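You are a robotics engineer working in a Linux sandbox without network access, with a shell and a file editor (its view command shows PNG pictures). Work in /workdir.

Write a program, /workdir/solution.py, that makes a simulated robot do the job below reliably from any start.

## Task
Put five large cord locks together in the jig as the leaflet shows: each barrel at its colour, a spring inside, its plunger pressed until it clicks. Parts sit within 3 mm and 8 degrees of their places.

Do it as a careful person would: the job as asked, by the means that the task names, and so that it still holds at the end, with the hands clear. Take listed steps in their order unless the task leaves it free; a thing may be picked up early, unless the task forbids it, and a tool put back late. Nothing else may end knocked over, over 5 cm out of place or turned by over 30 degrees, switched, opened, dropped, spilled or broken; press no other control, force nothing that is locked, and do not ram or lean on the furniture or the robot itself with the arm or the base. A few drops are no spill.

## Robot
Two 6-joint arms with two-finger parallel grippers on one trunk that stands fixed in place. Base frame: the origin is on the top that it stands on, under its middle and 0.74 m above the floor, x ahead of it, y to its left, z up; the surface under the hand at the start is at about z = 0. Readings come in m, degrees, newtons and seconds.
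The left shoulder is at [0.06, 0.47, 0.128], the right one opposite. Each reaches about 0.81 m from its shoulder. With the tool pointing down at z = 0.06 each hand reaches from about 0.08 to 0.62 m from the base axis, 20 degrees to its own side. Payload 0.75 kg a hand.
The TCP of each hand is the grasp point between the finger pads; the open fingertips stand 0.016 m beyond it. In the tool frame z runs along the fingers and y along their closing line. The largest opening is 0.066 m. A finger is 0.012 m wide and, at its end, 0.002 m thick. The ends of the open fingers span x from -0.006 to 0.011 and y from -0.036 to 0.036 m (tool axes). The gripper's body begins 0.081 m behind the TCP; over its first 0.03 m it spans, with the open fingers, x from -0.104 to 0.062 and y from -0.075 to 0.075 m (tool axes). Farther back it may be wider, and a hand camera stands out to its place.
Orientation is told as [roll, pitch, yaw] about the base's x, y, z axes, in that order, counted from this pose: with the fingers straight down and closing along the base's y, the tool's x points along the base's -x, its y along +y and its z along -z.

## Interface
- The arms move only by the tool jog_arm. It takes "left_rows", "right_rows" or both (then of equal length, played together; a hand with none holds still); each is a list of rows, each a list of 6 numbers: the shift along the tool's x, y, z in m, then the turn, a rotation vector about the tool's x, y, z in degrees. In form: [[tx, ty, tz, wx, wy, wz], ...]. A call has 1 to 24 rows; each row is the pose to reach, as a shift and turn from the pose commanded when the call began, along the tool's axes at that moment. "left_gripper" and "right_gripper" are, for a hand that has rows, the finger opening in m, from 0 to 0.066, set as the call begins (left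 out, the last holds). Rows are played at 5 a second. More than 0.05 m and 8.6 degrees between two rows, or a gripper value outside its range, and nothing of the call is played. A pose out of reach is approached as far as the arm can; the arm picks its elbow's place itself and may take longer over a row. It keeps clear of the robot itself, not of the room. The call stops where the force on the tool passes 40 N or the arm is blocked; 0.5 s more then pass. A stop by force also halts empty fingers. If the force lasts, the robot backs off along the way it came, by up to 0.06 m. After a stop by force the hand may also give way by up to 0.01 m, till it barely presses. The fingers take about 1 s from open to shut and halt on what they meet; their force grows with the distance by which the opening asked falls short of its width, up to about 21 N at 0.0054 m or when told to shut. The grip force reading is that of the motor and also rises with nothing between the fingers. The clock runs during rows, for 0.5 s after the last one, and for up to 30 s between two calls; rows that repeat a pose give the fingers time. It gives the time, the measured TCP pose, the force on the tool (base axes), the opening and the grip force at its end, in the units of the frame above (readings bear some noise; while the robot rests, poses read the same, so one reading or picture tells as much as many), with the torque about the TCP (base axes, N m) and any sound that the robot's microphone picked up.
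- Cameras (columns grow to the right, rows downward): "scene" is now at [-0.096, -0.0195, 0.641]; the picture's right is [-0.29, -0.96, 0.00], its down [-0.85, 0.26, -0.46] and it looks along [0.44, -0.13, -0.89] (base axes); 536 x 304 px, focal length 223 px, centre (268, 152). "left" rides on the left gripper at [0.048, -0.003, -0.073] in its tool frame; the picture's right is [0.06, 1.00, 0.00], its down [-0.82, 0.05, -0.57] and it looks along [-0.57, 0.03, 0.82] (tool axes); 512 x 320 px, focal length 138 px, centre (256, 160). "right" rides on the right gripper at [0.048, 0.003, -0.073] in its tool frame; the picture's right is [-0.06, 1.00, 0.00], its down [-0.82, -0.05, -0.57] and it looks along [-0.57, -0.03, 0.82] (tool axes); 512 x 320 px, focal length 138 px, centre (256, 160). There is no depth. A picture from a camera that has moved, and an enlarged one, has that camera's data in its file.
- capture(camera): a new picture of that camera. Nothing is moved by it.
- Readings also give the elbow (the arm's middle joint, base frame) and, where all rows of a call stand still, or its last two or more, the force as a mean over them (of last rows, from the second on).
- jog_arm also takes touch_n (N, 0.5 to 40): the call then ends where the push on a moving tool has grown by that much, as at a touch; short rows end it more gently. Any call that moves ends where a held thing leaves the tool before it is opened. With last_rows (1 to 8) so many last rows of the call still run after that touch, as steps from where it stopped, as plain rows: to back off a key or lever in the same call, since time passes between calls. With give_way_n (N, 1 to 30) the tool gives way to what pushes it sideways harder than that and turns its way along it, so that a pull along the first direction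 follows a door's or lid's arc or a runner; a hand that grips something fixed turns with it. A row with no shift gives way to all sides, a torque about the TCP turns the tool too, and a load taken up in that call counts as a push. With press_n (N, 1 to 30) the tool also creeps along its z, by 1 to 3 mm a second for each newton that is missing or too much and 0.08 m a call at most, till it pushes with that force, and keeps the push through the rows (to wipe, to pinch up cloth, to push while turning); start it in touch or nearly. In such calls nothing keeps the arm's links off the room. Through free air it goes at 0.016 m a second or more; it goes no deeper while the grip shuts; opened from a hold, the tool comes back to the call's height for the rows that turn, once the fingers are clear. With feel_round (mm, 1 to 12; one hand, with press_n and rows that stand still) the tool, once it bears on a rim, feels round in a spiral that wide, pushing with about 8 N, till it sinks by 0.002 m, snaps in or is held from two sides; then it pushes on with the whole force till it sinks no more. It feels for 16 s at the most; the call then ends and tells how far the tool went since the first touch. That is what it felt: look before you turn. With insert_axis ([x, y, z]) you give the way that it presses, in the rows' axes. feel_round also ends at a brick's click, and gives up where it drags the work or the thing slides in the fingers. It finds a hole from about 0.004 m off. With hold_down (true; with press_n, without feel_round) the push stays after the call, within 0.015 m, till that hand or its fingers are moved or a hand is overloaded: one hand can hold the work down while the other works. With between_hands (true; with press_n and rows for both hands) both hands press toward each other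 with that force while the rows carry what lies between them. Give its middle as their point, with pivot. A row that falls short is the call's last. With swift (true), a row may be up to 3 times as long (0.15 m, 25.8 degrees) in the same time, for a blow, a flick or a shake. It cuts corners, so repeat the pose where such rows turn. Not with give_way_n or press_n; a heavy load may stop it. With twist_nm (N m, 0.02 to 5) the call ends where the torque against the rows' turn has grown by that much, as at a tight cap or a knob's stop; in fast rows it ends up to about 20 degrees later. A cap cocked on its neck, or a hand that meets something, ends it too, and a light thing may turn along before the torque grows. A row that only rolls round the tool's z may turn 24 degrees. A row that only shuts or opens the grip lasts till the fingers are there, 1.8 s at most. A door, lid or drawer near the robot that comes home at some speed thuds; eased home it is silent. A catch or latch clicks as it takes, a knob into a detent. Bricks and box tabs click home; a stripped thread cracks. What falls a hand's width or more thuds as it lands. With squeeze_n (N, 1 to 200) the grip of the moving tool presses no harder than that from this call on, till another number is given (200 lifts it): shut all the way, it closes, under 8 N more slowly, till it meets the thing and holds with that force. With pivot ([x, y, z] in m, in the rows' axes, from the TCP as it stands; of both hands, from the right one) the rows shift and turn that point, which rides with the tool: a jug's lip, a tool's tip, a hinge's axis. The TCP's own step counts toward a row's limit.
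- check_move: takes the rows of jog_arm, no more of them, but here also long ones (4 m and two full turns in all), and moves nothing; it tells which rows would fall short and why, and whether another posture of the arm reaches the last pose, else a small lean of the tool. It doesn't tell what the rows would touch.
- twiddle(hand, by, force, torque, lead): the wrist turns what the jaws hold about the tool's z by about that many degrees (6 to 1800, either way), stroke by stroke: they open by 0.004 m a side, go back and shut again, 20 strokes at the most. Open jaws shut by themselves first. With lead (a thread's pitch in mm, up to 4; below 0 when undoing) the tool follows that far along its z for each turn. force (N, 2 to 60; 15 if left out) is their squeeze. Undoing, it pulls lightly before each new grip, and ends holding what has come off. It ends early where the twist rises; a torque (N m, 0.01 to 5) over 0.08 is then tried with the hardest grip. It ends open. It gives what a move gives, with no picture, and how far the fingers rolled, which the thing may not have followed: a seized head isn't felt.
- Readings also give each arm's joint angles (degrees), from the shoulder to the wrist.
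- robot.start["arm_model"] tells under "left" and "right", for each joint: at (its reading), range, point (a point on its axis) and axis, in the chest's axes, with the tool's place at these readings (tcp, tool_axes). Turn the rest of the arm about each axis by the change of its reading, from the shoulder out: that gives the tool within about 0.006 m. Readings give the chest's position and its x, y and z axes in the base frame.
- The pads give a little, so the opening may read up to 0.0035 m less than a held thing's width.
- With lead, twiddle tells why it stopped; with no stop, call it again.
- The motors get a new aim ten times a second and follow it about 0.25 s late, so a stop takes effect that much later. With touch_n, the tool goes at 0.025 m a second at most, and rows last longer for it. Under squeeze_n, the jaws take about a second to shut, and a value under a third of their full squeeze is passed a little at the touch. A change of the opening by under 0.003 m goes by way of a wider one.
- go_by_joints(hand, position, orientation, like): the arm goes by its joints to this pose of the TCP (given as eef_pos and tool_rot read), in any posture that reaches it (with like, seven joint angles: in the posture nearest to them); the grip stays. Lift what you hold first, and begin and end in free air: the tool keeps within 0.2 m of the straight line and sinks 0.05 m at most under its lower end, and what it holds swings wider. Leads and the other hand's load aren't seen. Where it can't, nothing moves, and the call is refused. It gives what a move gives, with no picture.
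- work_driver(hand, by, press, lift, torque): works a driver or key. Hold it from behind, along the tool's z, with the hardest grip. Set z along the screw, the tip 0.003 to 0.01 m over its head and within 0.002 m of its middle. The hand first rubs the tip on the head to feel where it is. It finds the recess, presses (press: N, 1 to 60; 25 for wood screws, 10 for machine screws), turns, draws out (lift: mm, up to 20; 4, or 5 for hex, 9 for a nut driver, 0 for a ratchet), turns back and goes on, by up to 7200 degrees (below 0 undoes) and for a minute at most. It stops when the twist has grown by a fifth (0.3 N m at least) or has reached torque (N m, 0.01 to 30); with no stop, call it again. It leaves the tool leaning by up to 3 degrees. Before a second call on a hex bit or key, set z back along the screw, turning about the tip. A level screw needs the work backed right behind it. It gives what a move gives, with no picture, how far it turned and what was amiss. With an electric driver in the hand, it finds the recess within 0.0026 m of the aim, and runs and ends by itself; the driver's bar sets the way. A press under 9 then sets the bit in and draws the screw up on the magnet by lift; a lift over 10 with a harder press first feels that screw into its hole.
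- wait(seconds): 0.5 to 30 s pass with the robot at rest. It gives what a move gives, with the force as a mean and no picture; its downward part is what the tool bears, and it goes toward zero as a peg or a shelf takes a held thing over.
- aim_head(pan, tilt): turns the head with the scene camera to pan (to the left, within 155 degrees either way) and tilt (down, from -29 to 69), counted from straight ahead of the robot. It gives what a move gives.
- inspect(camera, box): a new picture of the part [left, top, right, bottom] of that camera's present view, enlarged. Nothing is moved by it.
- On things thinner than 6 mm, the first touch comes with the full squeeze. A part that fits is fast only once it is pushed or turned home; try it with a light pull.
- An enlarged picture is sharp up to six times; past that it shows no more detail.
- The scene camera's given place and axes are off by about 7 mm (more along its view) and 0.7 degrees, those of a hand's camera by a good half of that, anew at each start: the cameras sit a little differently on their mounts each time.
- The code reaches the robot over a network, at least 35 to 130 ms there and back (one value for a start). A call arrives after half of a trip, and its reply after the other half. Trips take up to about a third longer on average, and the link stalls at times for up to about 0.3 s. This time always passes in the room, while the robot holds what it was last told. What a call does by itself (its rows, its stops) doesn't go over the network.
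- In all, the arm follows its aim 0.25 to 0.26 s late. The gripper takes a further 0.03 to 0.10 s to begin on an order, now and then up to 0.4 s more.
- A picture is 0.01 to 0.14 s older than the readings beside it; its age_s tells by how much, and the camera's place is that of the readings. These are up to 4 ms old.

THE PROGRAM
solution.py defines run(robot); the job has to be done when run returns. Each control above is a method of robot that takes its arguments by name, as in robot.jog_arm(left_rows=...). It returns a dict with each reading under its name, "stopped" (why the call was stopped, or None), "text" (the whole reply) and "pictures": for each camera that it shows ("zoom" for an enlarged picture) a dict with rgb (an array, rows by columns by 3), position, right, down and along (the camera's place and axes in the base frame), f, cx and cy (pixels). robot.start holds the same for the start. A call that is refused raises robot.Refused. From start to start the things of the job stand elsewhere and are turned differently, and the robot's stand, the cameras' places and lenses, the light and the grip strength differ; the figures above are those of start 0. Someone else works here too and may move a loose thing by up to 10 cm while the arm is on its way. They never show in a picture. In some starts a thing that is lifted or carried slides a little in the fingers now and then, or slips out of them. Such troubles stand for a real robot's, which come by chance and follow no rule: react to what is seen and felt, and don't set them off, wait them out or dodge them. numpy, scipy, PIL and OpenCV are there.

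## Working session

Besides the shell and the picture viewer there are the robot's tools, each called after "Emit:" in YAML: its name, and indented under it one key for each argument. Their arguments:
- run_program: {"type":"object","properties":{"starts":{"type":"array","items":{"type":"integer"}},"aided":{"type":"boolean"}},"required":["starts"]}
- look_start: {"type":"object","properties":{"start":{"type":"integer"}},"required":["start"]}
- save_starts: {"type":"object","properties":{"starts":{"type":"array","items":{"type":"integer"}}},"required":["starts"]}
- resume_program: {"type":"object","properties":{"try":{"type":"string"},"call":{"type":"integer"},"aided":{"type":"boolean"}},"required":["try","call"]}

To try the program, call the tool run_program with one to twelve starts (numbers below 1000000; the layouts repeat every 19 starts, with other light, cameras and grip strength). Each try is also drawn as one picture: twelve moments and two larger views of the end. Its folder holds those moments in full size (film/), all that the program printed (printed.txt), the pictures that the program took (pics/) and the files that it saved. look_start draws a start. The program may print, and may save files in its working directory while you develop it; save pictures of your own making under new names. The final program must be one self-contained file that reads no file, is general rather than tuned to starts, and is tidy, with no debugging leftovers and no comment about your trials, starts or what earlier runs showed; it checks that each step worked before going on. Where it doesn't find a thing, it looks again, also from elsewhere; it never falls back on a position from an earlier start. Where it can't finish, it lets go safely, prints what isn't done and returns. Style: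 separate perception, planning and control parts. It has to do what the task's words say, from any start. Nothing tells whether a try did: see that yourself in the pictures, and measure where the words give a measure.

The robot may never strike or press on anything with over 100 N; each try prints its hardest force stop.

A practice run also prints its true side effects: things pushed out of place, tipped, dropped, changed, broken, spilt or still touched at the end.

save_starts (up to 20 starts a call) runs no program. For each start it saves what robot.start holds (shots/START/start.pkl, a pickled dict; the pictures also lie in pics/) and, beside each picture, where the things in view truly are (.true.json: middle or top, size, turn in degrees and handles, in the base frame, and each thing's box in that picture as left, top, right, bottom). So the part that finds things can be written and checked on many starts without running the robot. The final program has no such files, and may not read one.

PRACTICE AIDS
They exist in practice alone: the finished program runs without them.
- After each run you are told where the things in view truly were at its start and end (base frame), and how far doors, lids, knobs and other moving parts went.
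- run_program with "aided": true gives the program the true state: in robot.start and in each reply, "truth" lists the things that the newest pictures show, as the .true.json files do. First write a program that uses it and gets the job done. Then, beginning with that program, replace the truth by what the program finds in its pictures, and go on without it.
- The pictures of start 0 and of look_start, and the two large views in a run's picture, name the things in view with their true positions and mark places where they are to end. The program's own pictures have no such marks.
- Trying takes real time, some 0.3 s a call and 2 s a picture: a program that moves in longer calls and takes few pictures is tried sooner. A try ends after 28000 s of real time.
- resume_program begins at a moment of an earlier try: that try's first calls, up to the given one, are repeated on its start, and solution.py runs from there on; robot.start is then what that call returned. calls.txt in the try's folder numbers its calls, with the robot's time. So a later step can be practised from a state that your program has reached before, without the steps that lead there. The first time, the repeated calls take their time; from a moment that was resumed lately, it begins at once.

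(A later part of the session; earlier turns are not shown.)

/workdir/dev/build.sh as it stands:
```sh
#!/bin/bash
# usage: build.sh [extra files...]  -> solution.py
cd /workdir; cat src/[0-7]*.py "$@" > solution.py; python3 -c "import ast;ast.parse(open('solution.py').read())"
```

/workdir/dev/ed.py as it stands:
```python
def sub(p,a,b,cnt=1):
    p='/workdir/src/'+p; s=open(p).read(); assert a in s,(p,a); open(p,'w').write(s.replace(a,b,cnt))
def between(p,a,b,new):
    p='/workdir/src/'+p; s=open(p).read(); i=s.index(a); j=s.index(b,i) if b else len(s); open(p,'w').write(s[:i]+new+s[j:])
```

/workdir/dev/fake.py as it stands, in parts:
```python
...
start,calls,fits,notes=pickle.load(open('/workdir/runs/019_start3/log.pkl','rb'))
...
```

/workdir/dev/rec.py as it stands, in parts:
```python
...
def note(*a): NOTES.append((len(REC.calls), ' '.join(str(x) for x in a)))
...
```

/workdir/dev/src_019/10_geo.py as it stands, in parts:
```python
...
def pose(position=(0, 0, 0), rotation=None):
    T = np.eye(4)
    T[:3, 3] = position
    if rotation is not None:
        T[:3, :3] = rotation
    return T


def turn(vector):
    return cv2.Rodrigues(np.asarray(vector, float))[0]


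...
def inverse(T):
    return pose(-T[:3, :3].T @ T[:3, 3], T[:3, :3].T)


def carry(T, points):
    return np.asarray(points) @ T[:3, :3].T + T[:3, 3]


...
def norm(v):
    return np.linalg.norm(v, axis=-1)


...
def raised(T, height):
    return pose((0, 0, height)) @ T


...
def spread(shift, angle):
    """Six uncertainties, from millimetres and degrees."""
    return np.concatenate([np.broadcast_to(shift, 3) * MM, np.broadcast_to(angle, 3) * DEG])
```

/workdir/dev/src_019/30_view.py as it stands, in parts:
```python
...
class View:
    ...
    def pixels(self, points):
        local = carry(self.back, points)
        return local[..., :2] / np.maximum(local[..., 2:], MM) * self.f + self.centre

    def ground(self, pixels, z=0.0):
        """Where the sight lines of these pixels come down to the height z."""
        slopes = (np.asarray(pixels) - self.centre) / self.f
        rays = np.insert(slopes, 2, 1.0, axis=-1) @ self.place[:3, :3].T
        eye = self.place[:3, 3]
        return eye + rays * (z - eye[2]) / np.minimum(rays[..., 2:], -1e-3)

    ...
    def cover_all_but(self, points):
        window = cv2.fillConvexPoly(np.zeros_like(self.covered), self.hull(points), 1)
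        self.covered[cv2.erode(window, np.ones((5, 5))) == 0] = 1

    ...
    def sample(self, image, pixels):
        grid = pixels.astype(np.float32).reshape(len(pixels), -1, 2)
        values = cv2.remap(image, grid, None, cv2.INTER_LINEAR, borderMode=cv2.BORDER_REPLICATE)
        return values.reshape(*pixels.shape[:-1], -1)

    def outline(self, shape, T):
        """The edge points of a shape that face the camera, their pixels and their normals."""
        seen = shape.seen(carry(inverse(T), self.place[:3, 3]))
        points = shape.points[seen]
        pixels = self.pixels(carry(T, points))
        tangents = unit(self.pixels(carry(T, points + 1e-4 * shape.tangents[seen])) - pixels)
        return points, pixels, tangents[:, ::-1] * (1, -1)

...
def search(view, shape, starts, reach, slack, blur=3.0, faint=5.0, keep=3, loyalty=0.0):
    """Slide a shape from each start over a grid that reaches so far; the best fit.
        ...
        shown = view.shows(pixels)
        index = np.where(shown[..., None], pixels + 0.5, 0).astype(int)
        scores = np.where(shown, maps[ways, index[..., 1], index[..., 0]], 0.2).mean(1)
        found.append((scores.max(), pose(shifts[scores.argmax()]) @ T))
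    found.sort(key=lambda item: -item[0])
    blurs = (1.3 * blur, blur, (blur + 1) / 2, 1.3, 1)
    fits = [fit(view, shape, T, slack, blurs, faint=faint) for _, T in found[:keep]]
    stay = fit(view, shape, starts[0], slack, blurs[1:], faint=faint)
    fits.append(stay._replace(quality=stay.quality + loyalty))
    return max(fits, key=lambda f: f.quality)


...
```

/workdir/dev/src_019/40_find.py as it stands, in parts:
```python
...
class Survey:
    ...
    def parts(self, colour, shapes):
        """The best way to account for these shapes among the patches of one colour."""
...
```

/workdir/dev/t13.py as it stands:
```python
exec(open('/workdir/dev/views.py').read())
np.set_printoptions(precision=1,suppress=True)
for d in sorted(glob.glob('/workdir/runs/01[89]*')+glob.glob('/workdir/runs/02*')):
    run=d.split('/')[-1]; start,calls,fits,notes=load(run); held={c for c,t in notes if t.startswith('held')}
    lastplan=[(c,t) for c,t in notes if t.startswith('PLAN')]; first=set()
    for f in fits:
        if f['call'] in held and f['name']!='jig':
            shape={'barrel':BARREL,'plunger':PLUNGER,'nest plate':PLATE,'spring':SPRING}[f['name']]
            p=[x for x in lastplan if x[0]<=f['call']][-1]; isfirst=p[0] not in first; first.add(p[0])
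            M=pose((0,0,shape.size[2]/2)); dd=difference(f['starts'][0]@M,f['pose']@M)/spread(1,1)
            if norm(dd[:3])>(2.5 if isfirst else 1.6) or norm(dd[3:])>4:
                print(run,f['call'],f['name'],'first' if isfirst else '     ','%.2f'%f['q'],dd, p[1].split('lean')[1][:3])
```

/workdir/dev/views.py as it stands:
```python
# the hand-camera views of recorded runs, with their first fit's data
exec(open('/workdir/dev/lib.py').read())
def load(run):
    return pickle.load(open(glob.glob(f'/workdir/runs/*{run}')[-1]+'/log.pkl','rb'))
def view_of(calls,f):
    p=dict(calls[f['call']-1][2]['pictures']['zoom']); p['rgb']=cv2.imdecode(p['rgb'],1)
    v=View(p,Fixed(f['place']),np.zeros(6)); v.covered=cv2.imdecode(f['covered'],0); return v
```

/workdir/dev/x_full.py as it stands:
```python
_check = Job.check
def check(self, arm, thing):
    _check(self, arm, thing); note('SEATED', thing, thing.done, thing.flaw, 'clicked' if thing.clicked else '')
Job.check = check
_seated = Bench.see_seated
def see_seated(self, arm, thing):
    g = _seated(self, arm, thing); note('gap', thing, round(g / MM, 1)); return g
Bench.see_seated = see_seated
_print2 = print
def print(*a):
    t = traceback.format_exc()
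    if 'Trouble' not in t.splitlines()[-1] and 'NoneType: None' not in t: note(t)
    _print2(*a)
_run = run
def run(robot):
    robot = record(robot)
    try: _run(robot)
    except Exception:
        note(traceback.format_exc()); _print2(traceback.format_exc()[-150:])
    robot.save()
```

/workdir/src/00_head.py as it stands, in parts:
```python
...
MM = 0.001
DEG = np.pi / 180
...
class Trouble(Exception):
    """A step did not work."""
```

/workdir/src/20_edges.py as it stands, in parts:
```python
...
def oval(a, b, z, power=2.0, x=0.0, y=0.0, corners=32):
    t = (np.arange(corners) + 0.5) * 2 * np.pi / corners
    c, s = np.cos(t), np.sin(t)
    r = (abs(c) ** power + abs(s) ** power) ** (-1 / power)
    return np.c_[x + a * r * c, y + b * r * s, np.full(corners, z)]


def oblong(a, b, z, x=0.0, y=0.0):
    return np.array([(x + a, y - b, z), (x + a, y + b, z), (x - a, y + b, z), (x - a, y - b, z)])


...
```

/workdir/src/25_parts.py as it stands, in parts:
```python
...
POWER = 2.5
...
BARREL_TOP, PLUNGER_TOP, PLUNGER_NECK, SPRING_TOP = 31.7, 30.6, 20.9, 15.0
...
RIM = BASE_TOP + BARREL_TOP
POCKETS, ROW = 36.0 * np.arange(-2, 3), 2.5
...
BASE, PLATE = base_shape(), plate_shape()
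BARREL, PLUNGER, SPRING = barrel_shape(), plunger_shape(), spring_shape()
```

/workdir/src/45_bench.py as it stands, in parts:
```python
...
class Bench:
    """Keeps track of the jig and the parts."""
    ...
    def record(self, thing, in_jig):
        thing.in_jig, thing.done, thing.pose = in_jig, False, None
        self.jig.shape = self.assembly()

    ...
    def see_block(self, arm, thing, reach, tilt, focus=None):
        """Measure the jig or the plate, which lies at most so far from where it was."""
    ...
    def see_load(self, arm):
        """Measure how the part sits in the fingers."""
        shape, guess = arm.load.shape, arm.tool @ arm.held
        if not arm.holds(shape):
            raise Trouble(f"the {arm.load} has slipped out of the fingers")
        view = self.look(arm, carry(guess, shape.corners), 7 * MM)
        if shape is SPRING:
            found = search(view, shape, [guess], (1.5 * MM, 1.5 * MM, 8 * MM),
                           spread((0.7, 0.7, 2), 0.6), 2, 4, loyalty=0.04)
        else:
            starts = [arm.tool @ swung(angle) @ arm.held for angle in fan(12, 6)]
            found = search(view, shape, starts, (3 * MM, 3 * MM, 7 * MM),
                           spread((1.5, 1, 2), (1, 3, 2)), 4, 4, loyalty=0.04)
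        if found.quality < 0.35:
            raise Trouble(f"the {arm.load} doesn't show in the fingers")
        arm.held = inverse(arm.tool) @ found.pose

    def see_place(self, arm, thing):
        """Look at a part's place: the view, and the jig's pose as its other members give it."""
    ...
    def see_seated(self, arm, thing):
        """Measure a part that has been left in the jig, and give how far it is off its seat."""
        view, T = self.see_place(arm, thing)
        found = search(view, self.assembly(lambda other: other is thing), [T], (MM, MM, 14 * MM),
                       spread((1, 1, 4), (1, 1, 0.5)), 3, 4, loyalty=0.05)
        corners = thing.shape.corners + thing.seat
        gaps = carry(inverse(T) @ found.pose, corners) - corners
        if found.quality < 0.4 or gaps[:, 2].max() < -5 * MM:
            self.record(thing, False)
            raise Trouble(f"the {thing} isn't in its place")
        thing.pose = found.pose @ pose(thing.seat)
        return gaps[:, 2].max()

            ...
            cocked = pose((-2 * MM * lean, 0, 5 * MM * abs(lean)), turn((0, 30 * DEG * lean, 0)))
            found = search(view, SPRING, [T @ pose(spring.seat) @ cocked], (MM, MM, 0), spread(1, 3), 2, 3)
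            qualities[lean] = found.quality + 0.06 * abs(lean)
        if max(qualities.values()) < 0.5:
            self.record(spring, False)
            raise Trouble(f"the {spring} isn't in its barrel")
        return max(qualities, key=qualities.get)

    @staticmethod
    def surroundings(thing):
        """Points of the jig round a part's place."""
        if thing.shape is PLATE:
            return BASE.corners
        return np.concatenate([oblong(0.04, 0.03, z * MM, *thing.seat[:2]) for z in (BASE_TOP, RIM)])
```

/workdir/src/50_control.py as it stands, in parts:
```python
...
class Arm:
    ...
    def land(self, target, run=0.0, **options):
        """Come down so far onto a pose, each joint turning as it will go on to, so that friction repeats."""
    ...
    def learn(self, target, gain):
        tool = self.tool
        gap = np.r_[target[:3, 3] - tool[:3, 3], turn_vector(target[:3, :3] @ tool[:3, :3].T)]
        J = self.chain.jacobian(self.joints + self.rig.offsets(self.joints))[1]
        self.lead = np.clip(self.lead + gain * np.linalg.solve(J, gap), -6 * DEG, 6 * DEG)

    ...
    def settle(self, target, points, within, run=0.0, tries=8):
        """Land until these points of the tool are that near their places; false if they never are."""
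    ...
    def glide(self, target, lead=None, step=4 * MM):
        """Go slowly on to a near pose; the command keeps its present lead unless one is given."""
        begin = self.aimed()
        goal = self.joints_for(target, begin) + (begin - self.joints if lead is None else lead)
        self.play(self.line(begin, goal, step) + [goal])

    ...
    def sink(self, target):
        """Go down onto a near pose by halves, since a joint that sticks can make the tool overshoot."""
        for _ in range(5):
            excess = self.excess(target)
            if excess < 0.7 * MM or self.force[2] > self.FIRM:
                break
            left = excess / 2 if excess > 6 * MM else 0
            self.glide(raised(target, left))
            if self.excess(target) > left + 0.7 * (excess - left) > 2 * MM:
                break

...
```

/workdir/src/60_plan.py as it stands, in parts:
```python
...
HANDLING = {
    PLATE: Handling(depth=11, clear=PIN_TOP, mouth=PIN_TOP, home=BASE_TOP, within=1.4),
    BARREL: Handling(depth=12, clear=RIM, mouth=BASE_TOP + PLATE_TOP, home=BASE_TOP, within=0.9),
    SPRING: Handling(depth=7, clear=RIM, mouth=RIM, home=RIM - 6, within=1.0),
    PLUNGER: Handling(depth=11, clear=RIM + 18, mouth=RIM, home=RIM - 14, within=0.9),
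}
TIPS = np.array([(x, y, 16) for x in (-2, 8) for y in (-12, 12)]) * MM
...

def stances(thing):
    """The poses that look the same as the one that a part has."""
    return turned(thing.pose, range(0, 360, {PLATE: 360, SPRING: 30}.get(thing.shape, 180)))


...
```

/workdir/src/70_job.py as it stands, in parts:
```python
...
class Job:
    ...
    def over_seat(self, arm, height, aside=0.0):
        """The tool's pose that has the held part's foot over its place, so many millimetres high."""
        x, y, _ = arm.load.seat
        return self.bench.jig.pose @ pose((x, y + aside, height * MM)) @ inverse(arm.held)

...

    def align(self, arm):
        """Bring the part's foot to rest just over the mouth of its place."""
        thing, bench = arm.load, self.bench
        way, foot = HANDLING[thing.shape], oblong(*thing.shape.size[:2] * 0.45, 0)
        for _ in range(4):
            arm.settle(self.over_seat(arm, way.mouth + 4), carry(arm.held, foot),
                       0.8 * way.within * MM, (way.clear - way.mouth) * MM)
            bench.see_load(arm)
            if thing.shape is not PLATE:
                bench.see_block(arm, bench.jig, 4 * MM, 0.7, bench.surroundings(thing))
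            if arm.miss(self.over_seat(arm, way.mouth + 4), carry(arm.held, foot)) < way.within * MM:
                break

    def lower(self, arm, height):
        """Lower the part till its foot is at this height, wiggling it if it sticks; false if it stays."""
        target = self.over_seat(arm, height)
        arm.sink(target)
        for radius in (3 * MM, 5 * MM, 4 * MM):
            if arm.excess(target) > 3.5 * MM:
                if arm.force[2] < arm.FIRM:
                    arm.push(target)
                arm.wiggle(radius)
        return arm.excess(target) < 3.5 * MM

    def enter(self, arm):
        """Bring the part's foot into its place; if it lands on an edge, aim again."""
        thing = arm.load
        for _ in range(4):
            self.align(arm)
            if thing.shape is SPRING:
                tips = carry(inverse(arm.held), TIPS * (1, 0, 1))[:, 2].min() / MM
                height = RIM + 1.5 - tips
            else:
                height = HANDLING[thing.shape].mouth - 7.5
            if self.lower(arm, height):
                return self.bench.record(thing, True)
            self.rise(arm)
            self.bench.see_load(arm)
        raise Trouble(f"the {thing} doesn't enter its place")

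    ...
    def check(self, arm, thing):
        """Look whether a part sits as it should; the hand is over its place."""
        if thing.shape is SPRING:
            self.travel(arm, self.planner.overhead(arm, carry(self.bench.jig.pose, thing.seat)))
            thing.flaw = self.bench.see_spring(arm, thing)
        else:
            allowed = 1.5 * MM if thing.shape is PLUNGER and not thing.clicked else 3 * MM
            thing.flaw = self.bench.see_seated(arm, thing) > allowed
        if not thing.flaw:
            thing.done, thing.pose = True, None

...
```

```bash
cd /workdir && sed -i 's/01\[89\]\*/019*/' dev/t13.py && python3 dev/t13.py
```

```text
019_start10 310 spring first 0.58 [ 0.1 -2.6  1.   0.   0.1 -0. ]  20
019_start11 130 barrel       0.73 [-0.3 -0.1 -0.6 -0.4  0.  -7.4]  0 
019_start11 251 spring       0.75 [-2.7 -0.3  4.4  0.7 -0.7  0. ]  0 
019_start11 271 spring first 0.76 [-1.4 -0.1  4.7 -0.5 -0.7 -0. ]  0 
019_start11 298 spring first 0.76 [-2.2 -0.   4.6  0.1 -1.4 -0. ]  0 
019_start11 478 plunger       0.70 [ 0.1 -0.1 -0.3 -0.1  0.   5.7]  10
019_start14 352 spring first 0.77 [-1.9  1.1  2.5 -0.3 -0.2 -0. ]  0 
019_start15 157 barrel       0.76 [ 0.   0.  -0.1 -0.   0.   5.7]  0 
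019_start15 327 spring       0.82 [-1.2 -0.1  2.9 -0.3  0.1 -0. ]  0 
019_start16 241 barrel       0.72 [ 2.3  0.1  0.9  0.3 -9.6 -0. ]  30
019_start16 261 barrel       0.77 [ 0.4  0.3 -1.7 -0.3 -0.2 -4.9]  30
019_start16 357 spring       0.81 [ 0.4 -0.  -3.3 -0.  -0.2 -0. ]  20
019_start16 391 spring       0.69 [-1.1 -0.1  1.6 -0.3  0.2 -0. ]  0 
019_start3 352 spring first 0.80 [ 1.2 -0.4  4.   0.   0.7 -0. ]  10
019_start3 383 spring first 0.80 [-1.2  0.8  3.1 -0.2 -0.9  0. ]  10
019_start3 386 spring       0.88 [ 2.  -0.1 -7.1  0.1 -0.3 -0. ]  10
019_start6 86 nest plate       0.92 [-0.   0.   0.3  0.1 -5.7  0.4]  10
019_start6 93 nest plate       0.84 [ 0.3 -0.1 -0.2  0.3  5.1 -0.1]  10
019_start6 360 spring first 0.73 [-1.6  0.3  5.2  0.6 -0.9  0. ]  10
019_start8 205 barrel       0.76 [ 0.7 -0.  -0.  -0.  -5.8  0.1]  10
019_start9 255 spring first 0.47 [ 1.4 -0.2 -3.8  0.1 -0.1  0. ]  0 
019_start9 258 spring       0.61 [-1.6 -0.2  4.1  0.5 -0.4  0. ]  0 
019_start9 265 spring       0.72 [ 0.9  0.4 -1.6  0.4 -0.9  0. ]  0 
019_start9 336 spring       0.80 [-1.4 -0.2  3.3 -0.2 -0.6 -0. ]  0 
019_start9 447 plunger       0.79 [ 0.8 -0.1  1.5 -0.7 -3.9 -1. ]  30
019_start9 452 plunger       0.80 [-1.  -0.  -1.2  0.3  4.3  1.2]  30
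019_start9 456 plunger       0.85 [-1.5  0.  -0.5  0.2  6.3 -0.2]  30
020_start12 275 spring first 0.83 [-1.3 -0.4  3.2  0.1 -0.5  0. ]  10
020_start12 325 spring       0.86 [-0.6  0.2  1.9  0.2 -0.8  0. ]  0 
020_start12 363 spring       0.68 [-0.5  0.8 -1.5 -0.3 -0.  -0. ]  10
020_start12 429 plunger first 0.90 [-0.5 -0.9  2.3  0.1  0.2  0.8]  10
020_start17 268 spring       0.79 [ 1.7  0.2 -6.6  0.5 -0.2  0. ]  10
020_start17 302 spring first 0.76 [ 1.4  1.4 -2.5  0.2  0.3 -0. ]  10
020_start17 304 spring       0.70 [ 1.1 -0.1 -3.4 -0.1  0.1  0. ]  10
020_start17 420 spring first 0.68 [-0.7  2.5  3.1  0.4 -1.  -0. ]  10
020_start17 463 plunger       0.80 [-1.3 -0.  -0.1 -0.   5.7 -0.3]  30
020_start17 541 plunger       0.81 [ 1.1 -0.1  1.6 -0.6 -4.8 -1.3]  30
020_start18 197 barrel       0.82 [-0.1  0.2  0.   0.6  0.5 -5.4]  20
020_start18 200 barrel       0.69 [-0.1 -0.1 -1.8 -0.   0.3 -0.6]  20
020_start18 381 spring       0.77 [-1.3 -0.2  4.4 -0.  -0.4 -0. ]  10
020_start18 412 plunger       0.70 [-1.3  0.1  1.2  0.6  3.3  0.6]  10
020_start6 399 spring       0.71 [ 1.5 -0.1 -2.2  0.2 -1.4  0. ]  0 
020_start6 547 plunger       0.70 [ -0.4   0.5   4.4   0.1 -11.   -1.2]  10
020_start7 385 plunger first 0.77 [ 0.7  0.7  3.7 -0.  -3.7 -0.2]  30
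020_start7 387 plunger       0.82 [-2.   0.1 -0.5  0.4  9.7  1.1]  30
020_start8 244 barrel first 0.73 [-1.4 -0.4  0.9 -0.5  5.6 -0.2]  30
020_start8 307 spring first 0.77 [-1.4  0.8  3.1 -0.1 -0.3  0. ]  10
```

```bash
cd /workdir && cp -r src dev/src_020 && cat > dev/t14.py <<'E'
# seated parts: gap at the middle (plate: at both ends)
exec(open('/workdir/dev/views.py').read())
import collections
R=collections.defaultdict(list)
for d in sorted(sum((glob.glob(f'/workdir/runs/{a}*') for a in sys.argv[1:]),[])):
    run=d.split('/')[-1]; start,calls,fits,notes=load(run)
    for c,t in notes:
        if t.startswith('gap'):
            a,b=[f for f in fits if f['call']==c][-2:]
            D=inverse(a['pose'])@b['pose']; kind=t.split()[2]
            # seat x from the fit's start
            if kind=='plate': g=[(carry(D,p)-p)[2]/MM for p in np.array([(-117,0,32),(117,0,32)])*MM]
            else:
                v=view_of(calls,b); mid=carry(inverse(a['pose']),v.ground(v.size/2,0.035)); x=POCKETS[np.argmin(abs(POCKETS*MM-mid[0]))]
                p=np.array([x,0,50 if kind=='barrel' else 66])*MM; g=[(carry(D,p)-p)[2]/MM]
            R[kind]+= [(round(float(x),1),round(float(b['q']),2),round(float(a['q']),2),float(t.split()[-1]),run[2:],c) for x in g]
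for k,v in R.items():
    g=np.array([x[:4] for x in v]); print(k,len(g),'gap',np.percentile(g[:,0],[0,5,50,95,100]),'q',np.percentile(g[:,1],[0,5,50]),'qjig',np.percentile(g[:,2],[0,5,50]),'corner',np.percentile(g[:,3],[0,50,100]))
    print(sorted(v)[:2],sorted(v)[-3:])
E
python3 dev/t14.py 020
```

```text
plate 12 gap [-1.2  -0.43  1.7   2.53  2.7 ] q [0.9  0.9  0.93] qjig [0.82 0.82 0.86] corner [1.6  2.15 2.8 ]
[(-1.2, 0.9, 0.82, 1.6, '0_start8', 118), (0.2, 0.93, 0.89, 1.7, '0_start7', 88)] [(2.4, 0.93, 0.86, 2.5, '0_start18', 88), (2.4, 0.94, 0.87, 2.5, '0_start6', 93), (2.7, 0.95, 0.89, 2.8, '0_start12', 91)]
barrel 33 gap [-1.5 -1.1  0.4  1.1  1.4] q [0.77 0.77 0.83] qjig [0.68 0.7  0.75] corner [-1.4  0.5  1.5]
[(-1.5, 0.77, 0.73, -1.4, '0_start6', 183), (-1.1, 0.79, 0.71, -1.0, '0_start18', 210)] [(1.1, 0.82, 0.74, 1.1, '0_start6', 155), (1.1, 0.89, 0.69, 1.1, '0_start17', 252), (1.4, 0.8, 0.75, 1.5, '0_start18', 155)]
plunger 30 gap [0.5  0.9  1.6  2.45 2.9 ] q [0.72 0.81 0.85] qjig [0.62 0.64 0.71] corner [0.6 1.7 3. ]
[(0.5, 0.85, 0.76, 0.6, '0_start7', 513), (0.9, 0.86, 0.71, 1.0, '0_start17', 623)] [(2.4, 0.82, 0.71, 2.5, '0_start18', 426), (2.5, 0.85, 0.82, 2.8, '0_start7', 404), (2.9, 0.83, 0.66, 3.0, '0_start7', 552)]
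```

```bash
cd /workdir && cat > /tmp/e.py <<'E'
exec(open('/workdir/dev/ed.py').read())
sub('30_view.py','''    fits.append(stay._replace(quality=stay.quality + loyalty))
    return max(fits, key=lambda f: f.quality)
''','''    return max(fits + [stay], key=lambda f: f.quality + loyalty * (f is stay))
''')
sub('45_bench.py','''spread((1.5, 1, 2), (1, 3, 2)), 4, 4, loyalty=0.04)
        if found.quality < 0.35:''','''spread((1.5, 1, 2), (1, 3, 2)), 4, 4, loyalty=0.12)
        if found.quality < 0.33:''')
between('45_bench.py','        corners = thing.shape.corners + thing.seat\n','    @staticmethod','''        ends = thing.seat + oblong(thing.shape.size[0] / 2 * (thing.shape is PLATE), 0, 0)
        gap = (carry(inverse(T) @ found.pose, ends) - ends)[:, 2].max()
        if found.quality < 0.4 or gap < -5 * MM:
            self.record(thing, False)
            raise Trouble(f"the {thing} isn't in its place")
        thing.pose = found.pose @ pose(thing.seat)
        return gap

    def see_spring(self, arm, spring):
        """Which way along the jig a spring leans in its barrel, seen from above: -1, 0 or 1."""
        view, T = self.see_place(arm, spring)
        view.cover_all_but(carry(T, oval(10.9, 7.9, RIM - 1, POWER, spring.seat[0] / MM) * MM))
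        seat, qualities = T @ pose(spring.seat), {}
        for lean in (0, -1, 1):
            cocked = pose((-2 * MM * lean, 0, 5 * MM * abs(lean)), turn((0, 30 * DEG * lean, 0)))
            qualities[lean] = search(view, SPRING, [seat @ cocked], (MM, MM, 0), spread(1, 3), 2, 3).quality
        rings = np.concatenate([oval(r, r, SPRING_TOP) for r in (1, 2, 3, 4, 4.5, 5)]) * MM
        if max(qualities.values()) < 0.75 and view.contrast(carry(seat, rings)) < 60:
            self.record(spring, False)
            raise Trouble(f"the {spring} isn't in its barrel")
        return max(qualities, key=lambda lean: qualities[lean] + 0.06 * abs(lean))

''')
sub('30_view.py','''    def outline(self, shape, T):''','''    def contrast(self, points):
        """How much the tones at these points differ."""
        tones = self.sample(self.tone, self.pixels(points))
        return np.percentile(norm(tones - np.median(tones, 0)), 85)

    def outline(self, shape, T):''')
sub('50_control.py','''        """Go down onto a near pose by halves, since a joint that sticks can make the tool overshoot."""''','''        """Go straight down to a pose's height by halves: a joint that sticks makes the tool overshoot."""''')
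sub('50_control.py','self.glide(raised(target, left))','self.glide(raised(self.tool, left - excess))')
between('70_job.py','    def align(self, arm):','    def lower(','''    def align(self, arm):
        """Bring the part's foot to rest just over the mouth of its place; false if it stays off."""
        thing, bench = arm.load, self.bench
        way, foot = HANDLING[thing.shape], oblong(*thing.shape.size[:2] * 0.45, 0)
        run = (way.clear - way.mouth) * MM
        arm.land(self.over_seat(arm, way.mouth + 10), run)
        arm.learn(self.over_seat(arm, way.mouth + 10), 1.0)
        for _ in range(4):
            arm.settle(self.over_seat(arm, way.mouth + 4), carry(arm.held, foot), 0.8 * way.within * MM, run)
            bench.see_load(arm)
            if thing.shape is not PLATE:
                bench.see_block(arm, bench.jig, 4 * MM, 0.7, bench.surroundings(thing))
            miss = arm.miss(self.over_seat(arm, way.mouth + 4), carry(arm.held, foot))
            if miss < way.within * MM:
                break
        return miss < 2.5 * way.within * MM

''')
sub('70_job.py','''            self.align(arm)
            if thing.shape is SPRING:
                tips = carry(inverse(arm.held), TIPS * (1, 0, 1))[:, 2].min() / MM
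                height = RIM + 1.5 - tips
            else:
                height = HANDLING[thing.shape].mouth - 7.5
            if self.lower(arm, height):
                return self.bench.record(thing, True)
''','''            if self.align(arm) and self.lower(arm, entered(arm)):
                return self.bench.record(thing, True)
''')
sub('60_plan.py','''def stances(thing):''','''def entered(arm):
    """The height of a held part's foot once it is in its place; a spring goes as deep as the fingers let it."""
    if arm.load.shape is SPRING:
        return RIM + 1.5 - carry(inverse(arm.held), TIPS * (1, 0, 1))[:, 2].min() / MM
    return HANDLING[arm.load.shape].mouth - 7.5


def stances(thing):''')
sub('70_job.py','''            allowed = 1.5 * MM if thing.shape is PLUNGER and not thing.clicked else 3 * MM
''','''            allowed = 4.5 * MM if thing.clicked or thing.shape is not PLUNGER else 3 * MM
''')
E
python3 /tmp/e.py && cat dev/fake.py | head -40; cat dev/drops.py | head -30; sed -n 1,60p runs/020_start6/printed.txt; ls runs/020_start6
```

```text
# runs solution.py against a kinematic stand-in without pictures, only to catch slips of the pen up to the first picture
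import sys,pickle,glob,cv2,numpy as np
start,calls,fits,notes=pickle.load(open('/workdir/runs/019_start3/log.pkl','rb'))
G={'__name__':'sol'}; exec(open('/workdir/solution.py').read(),G)
tiles=[c for c in calls if c[0]=='inspect']; last=[c[2] for c in calls if c[0]=='go_by_joints'][1]
class R:
    class Refused(Exception): pass
    def __init__(s): s.start=start; s.i=0; s.n=0
    def __getattr__(s,n):
        def call(**k):
            s.n+=1
            if s.n>120: raise SystemExit('end')
            if n=='inspect':
                r=dict(tiles[s.i%12 if k['camera']=='scene' else 12][2]); s.i+=k['camera']=='scene'
                r['pictures']={c:{**p,'rgb':cv2.imdecode(p['rgb'],1)} for c,p in r['pictures'].items()}; return r
            return dict(last,pictures={})
        return call
G['Recorder'].save=lambda s:None
try: G['run'](R())
finally:
    for c,t in G['NOTES']:
        if 'Traceback' in t: print(t)
# for each spring drop: true offset from the barrel (along, across), foot height at release, tilt before and after
exec(open('/workdir/dev/views.py').read())
import re
rows=[]
for d in sorted(glob.glob(f'/workdir/runs/{sys.argv[1]}_*')):
    s,c,F,n=pickle.load(open(d+'/log.pkl','rb')); seen=set()
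    for f in F:
        if f['name']!='spring' or f['pose'][2,3]>0.03 or f['pose'][2,3]<0.015 or f['call'] in seen: continue
        seen.add(f['call']); call=f['call']; seat=f['pose']
        after=[x for x in c[call-1][2]['truth'] if 'spring' in x['name'] and 0.045>x['centre'][2]>0.02 and norm(np.array(x['centre'][:2])-seat[:2,3])<0.018]
        g=([None]+[g for g in F if g['call']<call and g['name']=='spring'])[-1]
        if g is None: continue
        tr=c[g['call']-1][2]['truth']; sp=[x for x in tr if 'spring' in x['name'] and x['centre'][2]>0.05]
        if not sp or not after: continue
        sp=sp[0]; bs=[x for k in range(g['call']-1,call) for x in c[k][2].get('truth',[]) if 'barrel' in x['name'] and norm(np.array(x['centre'][:2])-sp['centre'][:2])<0.01]
        side=[k for k in('left','right') if c[g['call']-1][1]['camera']==k][0]
        k=[k for k in range(g['call'],call) if side+'_gripper' in c[k][1]][0]
        move=np.array(c[k][2][side+'_eef_pos'])-[x[2] for x in c[:g['call']] if side+'_eef_pos' in x[2]][-1][side+'_eef_pos']
        p=np.array(sp['centre'])+move; off=(p-bs[0]['centre'])/MM
        tag=[t for cc,t in n if t.startswith('EXP') and cc<call][-1:]
        rows.append((d.split('_')[-1],call,side[0],off[1],off[0],p[2]/MM-7.5,sp['tilt'],after[0]['tilt'],tag))
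for r in sorted(rows,key=lambda r:abs(r[3])):
    if r[7]>3 or len(sys.argv)>2: print('%s %d %s along %.1f across %.1f foot %.1f tilt %d -> %d %s'%r)
A=np.array([r[3:8] for r in rows]); print(len(A),'mean',A.mean(0),'std',A.std(0)); ok=A[A[:,4]<=3]; print('ok along',np.sort(abs(ok[:,0]))[-12:],'across',np.sort(abs(ok[:,1]))[-8:],'foot',np.sort(ok[:,2])[-8:])
Again: the spring for the white lock isn't where it was.
All five locks are put together.
calls.txt
film
film.png
log.pkl
pics
printed.txt
solution.py
```

```bash
cd /workdir && cat > dev/x_prov.py <<'E'
# provoking hooks: every recovery path once
import collections
COUNT = collections.Counter()
def idx(job, t): return job.bench.parts.index(t) if t is not None else -1
def mode(job): return int(abs(job.robot.start['left_eef_pos'][0]) * 1e4) % 2
_check3 = Job.check
def check(self, arm, thing):
    _check3(self, arm, thing); i = idx(self, thing); COUNT['c', i] += 1
    if COUNT['c', i] <= {0: 2 + mode(self), 2: 2, 4: 3}.get(i, 0):
        note('FORCED FLAW', thing); 
        if thing.done: self.bench.see_seated(arm, thing)
        thing.done, thing.flaw = False, True
Job.check = check
_press = Job.press
def press(self, arm):
    i = idx(self, arm.load); COUNT['p', i] += 1
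    if COUNT['p', i] <= {11: 1, 13: 2}.get(i, 0):
        note('NO PRESS', arm.load); arm.sink(self.over_seat(arm, 40)); return
    _press(self, arm)
Job.press = press
_over = Job.over_seat
def over_seat(self, arm, height, aside=0.0):
    i = idx(self, arm.load)
    if i not in (7, 9) or arm.load.tries > 1: return _over(self, arm, height, aside)
    x, y, _ = arm.load.seat; s = 1 if i == 7 else -1
    return self.bench.jig.pose @ pose((x - s * 2 * MM, y, (height + 1) * MM), turn((0, s * 16 * DEG, 0))) @ inverse(arm.held)
Job.over_seat = over_seat
_fetch = Job.fetch
def fetch(self, thing):
    global BLIND
    i = idx(self, thing); BLIND = i == 12
    if thing.tries == 1 and i in (3, 8, 12, 14):
        was = thing.pose; thing.pose = None; note('HIDDEN', thing)
        self.seek(thing); note('FOUND', thing, (thing.pose[:2, 3] - was[:2, 3]) / MM)
    _fetch(self, thing)
Job.fetch = fetch
_seek = Bench.seek
def seek(self, view):
    if view.joints is None or not BLIND: _seek(self, view)
    note('SEEK', 'scene' if view.joints is None else 'hand', [str(p) for p in self.parts if not p.in_jig and p.pose is None])
Bench.seek = seek
E
dev/build.sh dev/rec.py dev/x_full.py dev/x_prov.py && python3 dev/fake.py | tail -5
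```

```text
Again: the base isn't where it was.
Again: the base isn't where it was.
Again: the base isn't where it was.
Again: the base isn't where it was.
Again: the base isn't where it was.
end
```

Emit:
run_program:
  starts: [38,39,40,42,43,47]
  aided: true

```text
start 38: the program ran to its end; ended at 1328 s after 862 calls; force stops 0; side effects: none; picture: runs/021_start38/film.png
truly, at the start (base frame, m): jig base middle [0.24, -0.045, 0.019], turned -90.0 degrees; nest plate middle [0.12, -0.054, 0.007], turned -89.0 degrees; red lock barrel middle [0.182, 0.151, 0.016], turned 144.0 degrees; large coil spring middle [0.35, 0.082, 0.008], turned -84.0 degrees; yellow lock barrel middle [0.158, 0.099, 0.016], turned 151.0 degrees; large coil spring middle [0.323, -0.018, 0.008], turned -85.0 degrees; green lock barrel middle [0.128, 0.164, 0.016], turned -31.0 degrees; large coil spring middle [0.311, -0.14, 0.008], turned -177.0 degrees; blue lock barrel middle [0.335, 0.145, 0.016], turned 176.0 degrees; large coil spring middle [0.36, -0.12, 0.008], turned 12.0 degrees; white lock barrel middle [0.368, 0.031, 0.016], turned -17.0 degrees; large coil spring middle [0.225, -0.207, 0.008], turned -74.0 degrees; red lock plunger middle [0.253, -0.271, 0.016], turned -54.0 degrees; yellow lock plunger middle [0.328, -0.426, 0.016], turned -58.0 degrees; green lock plunger middle [0.062, -0.173, 0.016], turned -48.0 degrees; blue lock plunger middle [0.137, -0.302, 0.016], turned -51.0 degrees
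truly, at the end (base frame, m): jig base middle [0.24, -0.045, 0.019], turned -90.0 degrees; nest plate middle [0.238, -0.045, 0.025], turned -90.0 degrees; red lock barrel middle [0.24, 0.027, 0.034], turned -90.0 degrees; large coil spring middle [0.24, 0.027, 0.028], turned 112.0 degrees; yellow lock barrel middle [0.24, -0.008, 0.034], turned -90.0 degrees; green lock barrel middle [0.24, -0.045, 0.034], turned 89.0 degrees; large coil spring middle [0.24, -0.081, 0.028], turned 115.0 degrees; blue lock barrel middle [0.24, -0.081, 0.034], turned 90.0 degrees; large coil spring middle [0.24, -0.044, 0.028], turned -164.0 degrees; white lock barrel middle [0.24, -0.116, 0.034], turned -90.0 degrees; large coil spring middle [0.241, -0.116, 0.028], turned 153.0 degrees; red lock plunger middle [0.24, 0.027, 0.052], turned 90.0 degrees; yellow lock plunger middle [0.24, -0.008, 0.051], turned -90.0 degrees; green lock plunger middle [0.241, -0.045, 0.052], turned 89.0 degrees; blue lock plunger middle [0.24, -0.081, 0.051], turned -90.0 degrees; white lock plunger middle [0.24, -0.116, 0.051], turned 90.0 degrees
Again: the green barrel isn't where it was.
Again: the yellow plunger isn't where it was.
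Again: the blue plunger isn't where it was.
All five locks are put together.

start 39: the program ran to its end; ended at 1106 s after 779 calls; force stops 0; side effects: none; picture: runs/021_start39/film.png
truly, at the start (base frame, m): jig base middle [0.34, 0.005, 0.019], turned -90.0 degrees; nest plate middle [0.156, -0.019, 0.007], turned -94.0 degrees; red lock barrel middle [0.261, 0.274, 0.016], turned -126.0 degrees; large coil spring middle [0.347, 0.175, 0.008], turned 13.0 degrees; yellow lock barrel middle [0.208, 0.136, 0.016], turned 124.0 degrees; green lock barrel middle [0.38, 0.314, 0.016], turned 140.0 degrees; blue lock barrel middle [0.356, 0.213, 0.016], turned -160.0 degrees; large coil spring middle [0.422, 0.013, 0.008], turned -102.0 degrees; white lock barrel middle [0.442, 0.177, 0.016], turned 127.0 degrees; large coil spring middle [0.419, -0.074, 0.008], turned 141.0 degrees; red lock plunger middle [0.417, -0.227, 0.016], turned -150.0 degrees; yellow lock plunger middle [0.381, -0.273, 0.016], turned -41.0 degrees; green lock plunger middle [0.291, -0.255, 0.016], turned 162.0 degrees; blue lock plunger middle [0.275, -0.315, 0.016], turned 94.0 degrees; white lock plunger middle [0.409, -0.148, 0.016], turned -145.0 degrees; leaflet middle [0.597, 0.002, 0.133], turned -90.0 degrees
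truly, at the end (base frame, m): jig base middle [0.34, 0.005, 0.019], turned -90.0 degrees; nest plate middle [0.338, 0.005, 0.025], turned -90.0 degrees; red lock barrel middle [0.341, 0.077, 0.034], turned -90.0 degrees; yellow lock barrel middle [0.341, 0.042, 0.034], turned -90.0 degrees; green lock barrel middle [0.341, 0.005, 0.034], turned -91.0 degrees; blue lock barrel middle [0.34, -0.031, 0.034], turned 90.0 degrees; large coil spring middle [0.341, 0.042, 0.028], turned -118.0 degrees; white lock barrel middle [0.341, -0.066, 0.034], turned 90.0 degrees; large coil spring middle [0.341, -0.066, 0.028], turned -149.0 degrees; red lock plunger middle [0.341, 0.077, 0.052], turned -90.0 degrees; yellow lock plunger middle [0.341, 0.042, 0.051], turned 92.0 degrees; green lock plunger middle [0.341, 0.005, 0.052], turned 89.0 degrees; blue lock plunger middle [0.34, -0.031, 0.051], turned -91.0 degrees; white lock plunger middle [0.341, -0.066, 0.051], turned 91.0 degrees; idler gear middle [0.33, -0.515, 0.005], turned -90.0 degrees; large gear middle [0.27, -0.6, 0.018], turned -90.0 degrees
All five locks are put together.

start 40: the program ran to its end; ended at 383 s after 231 calls; force stops 2, the hardest at 40 N; side effects: none; picture: runs/021_start40/film.png
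truly, at the start (base frame, m): jig base middle [0.34, 0.005, 0.019], turned -90.0 degrees; nest plate middle [0.161, -0.042, 0.007], turned -72.0 degrees; red lock barrel middle [0.385, 0.292, 0.016], turned 74.0 degrees; large coil spring middle [0.414, 0.17, 0.008], turned -121.0 degrees; yellow lock barrel middle [0.315, 0.158, 0.016], turned -167.0 degrees; large coil spring middle [0.423, 0.116, 0.008], turned -89.0 degrees; green lock barrel middle [0.151, 0.144, 0.016], turned -50.0 degrees; large coil spring middle [0.385, -0.162, 0.008], turned 85.0 degrees; blue lock barrel middle [0.407, 0.239, 0.016], turned 70.0 degrees; large coil spring middle [0.476, 0.014, 0.008], turned 128.0 degrees; white lock barrel middle [0.476, 0.153, 0.016], turned 67.0 degrees; large coil spring middle [0.465, -0.027, 0.008], turned -43.0 degrees; red lock plunger middle [0.437, -0.258, 0.016], turned 100.0 degrees; yellow lock plunger middle [0.477, -0.247, 0.016], turned -97.0 degrees; green lock plunger middle [0.34, -0.217, 0.016], turned 68.0 degrees; blue lock plunger middle [0.326, -0.359, 0.016], turned -30.0 degrees
truly, at the end (base frame, m): jig base middle [0.331, 0.027, 0.019], turned -106.0 degrees; nest plate middle [0.262, 0.023, 0.023], turned -68.0 degrees; red lock barrel middle [0.385, 0.292, 0.016], turned 74.0 degrees; large coil spring middle [0.414, 0.17, 0.008], turned -121.0 degrees; yellow lock barrel middle [0.315, 0.158, 0.016], turned -167.0 degrees; large coil spring middle [0.41, 0.12, 0.006], turned -102.0 degrees; green lock barrel middle [0.151, 0.144, 0.016], turned -50.0 degrees; large coil spring middle [0.385, -0.162, 0.008], turned 85.0 degrees; blue lock barrel middle [0.407, 0.239, 0.016], turned 70.0 degrees; white lock barrel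 middle [0.476, 0.153, 0.016], turned 67.0 degrees; large coil spring middle [0.465, -0.027, 0.008], turned -43.0 degrees; red lock plunger middle [0.437, -0.258, 0.016], turned 100.0 degrees; yellow lock plunger middle [0.477, -0.247, 0.016], turned -97.0 degrees; green lock plunger middle [0.34, -0.217, 0.016], turned 68.0 degrees; blue lock plunger middle [0.326, -0.359, 0.016], turned -30.0 degrees; white lock plunger middle [0.452, -0.154, 0.016], turned -76.0 degrees
Again: the nest plate isn't in its place.
Again: the nest plate isn't where it was.
Again: the nest plate isn't where it was.
Again: stopped in row 3 (left hand): the force on the tool passed its limit at 40 N (the readings are from aft
Again: stopped in row 10 (left hand): the held thing left the tool; the commanded pose is now the measured one
Again: stopped in row 3 (left hand): the force on the tool passed its limit at 40 N (the readings are from aft
Again: stopped in row 6 (left hand): the held thing left the tool; the commanded pose is now the measured one.
Not done: nest plate, red barrel, yellow barrel, green barrel, blue barrel, white barrel, spring for the red l

start 42: the program ran to its end; ended at 1712 s after 1093 calls; force stops 0; side effects: none; picture: runs/021_start42/film.png
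truly, at the start (base frame, m): jig base middle [0.24, -0.045, 0.019], turned -90.0 degrees; nest plate middle [0.137, -0.099, 0.007], turned -102.0 degrees; red lock barrel middle [0.229, 0.183, 0.016], turned 80.0 degrees; large coil spring middle [0.365, 0.08, 0.008], turned -39.0 degrees; yellow lock barrel middle [0.128, 0.067, 0.016], turned 54.0 degrees; large coil spring middle [0.307, 0.07, 0.008], turned -167.0 degrees; green lock barrel middle [0.196, 0.126, 0.016], turned -130.0 degrees; blue lock barrel middle [0.309, 0.141, 0.016], turned -26.0 degrees; white lock barrel middle [0.261, 0.131, 0.016], turned 153.0 degrees; red lock plunger middle [0.183, -0.304, 0.016], turned 106.0 degrees; yellow lock plunger middle [0.297, -0.36, 0.016], turned -14.0 degrees; green lock plunger middle [0.021, -0.289, 0.016], turned -48.0 degrees; blue lock plunger middle [0.163, -0.25, 0.016], turned 128.0 degrees; white lock plunger middle [0.252, -0.225, 0.016], turned -132.0 degrees; barrel carton middle [0.55, -0.385, 0.043], turned -86.0 degrees; folded teal shorts middle [0.284, 0.793, 0.022], turned -89.0 degrees
truly, at the end (base frame, m): jig base middle [0.24, -0.045, 0.019], turned -90.0 degrees; nest plate middle [0.238, -0.045, 0.025], turned -90.0 degrees; red lock barrel middle [0.24, 0.027, 0.034], turned -90.0 degrees; large coil spring middle [0.24, 0.028, 0.028], turned 60.0 degrees; yellow lock barrel middle [0.24, -0.008, 0.034], turned -90.0 degrees; green lock barrel middle [0.24, -0.045, 0.034], turned 90.0 degrees; blue lock barrel middle [0.24, -0.08, 0.034], turned -90.0 degrees; white lock barrel middle [0.24, -0.116, 0.034], turned -90.0 degrees; red lock plunger middle [0.24, 0.027, 0.052], turned -90.0 degrees; yellow lock plunger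 middle [0.24, -0.008, 0.051], turned -90.0 degrees; green lock plunger middle [0.241, -0.045, 0.052], turned 90.0 degrees; blue lock plunger middle [0.24, -0.08, 0.051], turned -90.0 degrees; white lock plunger middle [0.24, -0.116, 0.051], turned 90.0 degrees; idler gear middle [0.23, -0.565, 0.005], turned -90.0 degrees; thumb nut middle [0.34, -0.565, 0.008], turned -90.0 degrees; spindle gear middle [0.275, -0.65, 0.038], turned -90.0 degrees
Again: the blue barrel isn't where it was.
Again: the yellow plunger isn't where it was.
All five locks are put together.

start 43: the program ran to its end; ended at 1405 s after 943 calls; force stops 0; side effects: none; picture: runs/021_start43/film.png
truly, at the start (base frame, m): jig base middle [0.34, 0.055, 0.019], turned -90.0 degrees; nest plate middle [0.148, 0.063, 0.007], turned -86.0 degrees; red lock barrel middle [0.254, 0.278, 0.016], turned -177.0 degrees; yellow lock barrel middle [0.221, 0.145, 0.016], turned 16.0 degrees; large coil spring middle [0.414, 0.117, 0.008], turned 11.0 degrees; green lock barrel middle [0.208, 0.35, 0.016], turned -131.0 degrees; blue lock barrel middle [0.44, 0.182, 0.016], turned -64.0 degrees; white lock barrel middle [0.33, 0.299, 0.016], turned 0.0 degrees; red lock plunger middle [0.377, -0.126, 0.016], turned -54.0 degrees; yellow lock plunger middle [0.32, -0.215, 0.016], turned 155.0 degrees; green lock plunger middle [0.205, -0.141, 0.016], turned -119.0 degrees; blue lock plunger middle [0.136, -0.215, 0.016], turned 81.0 degrees; white lock plunger middle [0.211, -0.088, 0.016], turned 5.0 degrees; leaflet middle [0.605, 0.096, 0.133], turned -90.0 degrees; barrel carton middle [0.65, -0.285, 0.043], turned -86.0 degrees; idler gear middle [0.33, -0.465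, 0.005], turned -90.0 degrees
truly, at the end (base frame, m): jig base middle [0.34, 0.055, 0.019], turned -90.0 degrees; nest plate middle [0.338, 0.055, 0.025], turned -90.0 degrees; red lock barrel middle [0.341, 0.126, 0.034], turned 90.0 degrees; yellow lock barrel middle [0.341, 0.091, 0.034], turned -90.0 degrees; green lock barrel middle [0.341, 0.055, 0.034], turned -90.0 degrees; blue lock barrel middle [0.341, 0.019, 0.034], turned 90.0 degrees; white lock barrel middle [0.341, -0.016, 0.034], turned 90.0 degrees; red lock plunger middle [0.341, 0.127, 0.052], turned 90.0 degrees; yellow lock plunger middle [0.341, 0.091, 0.051], turned -90.0 degrees; green lock plunger middle [0.341, 0.055, 0.052], turned 90.0 degrees; blue lock plunger middle [0.341, 0.019, 0.051], turned -91.0 degrees; white lock plunger middle [0.341, -0.016, 0.051], turned 89.0 degrees; large gear middle [0.27, -0.55, 0.018], turned -90.0 degrees; idler gear middle [0.33, -0.465, 0.005], turned -90.0 degrees; spindle gear middle [0.375, -0.55, 0.038], turned -90.0 degrees; thumb nut middle [0.44, -0.465, 0.008], turned -90.0 degrees
All five locks are put together.

start 47: the program ran to its end; ended at 472 s after 278 calls; force stops 0; side effects: none; picture: runs/021_start47/film.png
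truly, at the start (base frame, m): jig base middle [0.29, 0.105, 0.019], turned -90.0 degrees; nest plate middle [0.139, 0.122, 0.007], turned 62.0 degrees; red lock barrel middle [0.254, 0.374, 0.016], turned -4.0 degrees; large coil spring middle [0.307, 0.283, 0.008], turned -147.0 degrees; yellow lock barrel middle [0.182, 0.38, 0.016], turned -58.0 degrees; large coil spring middle [0.374, 0.181, 0.008], turned 10.0 degrees; green lock barrel middle [0.12, 0.292, 0.016], turned 140.0 degrees; large coil spring middle [0.367, 0.081, 0.008], turned 128.0 degrees; blue lock barrel middle [0.416, 0.326, 0.016], turned -75.0 degrees; large coil spring middle [0.396, 0.129, 0.008], turned -15.0 degrees; white lock barrel middle [0.396, 0.22, 0.016], turned -83.0 degrees; large coil spring middle [0.379, -0.001, 0.008], turned 19.0 degrees; red lock plunger middle [0.397, -0.116, 0.016], turned -52.0 degrees; yellow lock plunger middle [0.415, -0.184, 0.016], turned -114.0 degrees; green lock plunger middle [0.29, -0.057, 0.016], turned 20.0 degrees; blue lock plunger middle [0.195, -0.055, 0.016], turned 14.0 degrees
truly, at the end (base frame, m): jig base middle [0.27, 0.138, 0.019], turned -101.0 degrees; nest plate middle [0.25, 0.14, 0.025], turned -91.0 degrees; red lock barrel middle [0.254, 0.374, 0.016], turned -4.0 degrees; large coil spring middle [0.307, 0.283, 0.008], turned -147.0 degrees; yellow lock barrel middle [0.182, 0.38, 0.016], turned -58.0 degrees; large coil spring middle [0.374, 0.181, 0.008], turned 10.0 degrees; green lock barrel middle [0.12, 0.292, 0.016], turned 140.0 degrees; large coil spring middle [0.367, 0.081, 0.008], turned 128.0 degrees; blue lock barrel middle [0.416, 0.326, 0.016], turned -75.0 degrees; large coil spring middle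 [0.396, 0.129, 0.008], turned -15.0 degrees; white lock barrel middle [0.396, 0.22, 0.016], turned -83.0 degrees; large coil spring middle [0.379, -0.001, 0.008], turned 19.0 degrees; red lock plunger middle [0.397, -0.116, 0.016], turned -52.0 degrees; yellow lock plunger middle [0.415, -0.184, 0.016], turned -114.0 degrees; green lock plunger middle [0.29, -0.057, 0.016], turned 20.0 degrees; blue lock plunger middle [0.195, -0.055, 0.016], turned 14.0 degrees
Again: stopped in row 9 (left hand): the held thing left the tool; the commanded pose is now the measured one.
Looking again: the nest plate isn't in sight.
Again: the nest plate isn't where it was.
Again: the jig isn't where it was.
Again: stopped in row 9 (left hand): the held thing left the tool; the commanded pose is now the measured one.
Again: stopped in row 9 (left hand): the held thing left the tool; the commanded pose is now the measured one.
Again: stopped in row 9 (left hand): the held thing left the tool; the commanded pose is now the measured one.
Not done: nest plate, red barrel, yellow barrel, green barrel, blue barrel, white barrel, spring for the red l
```

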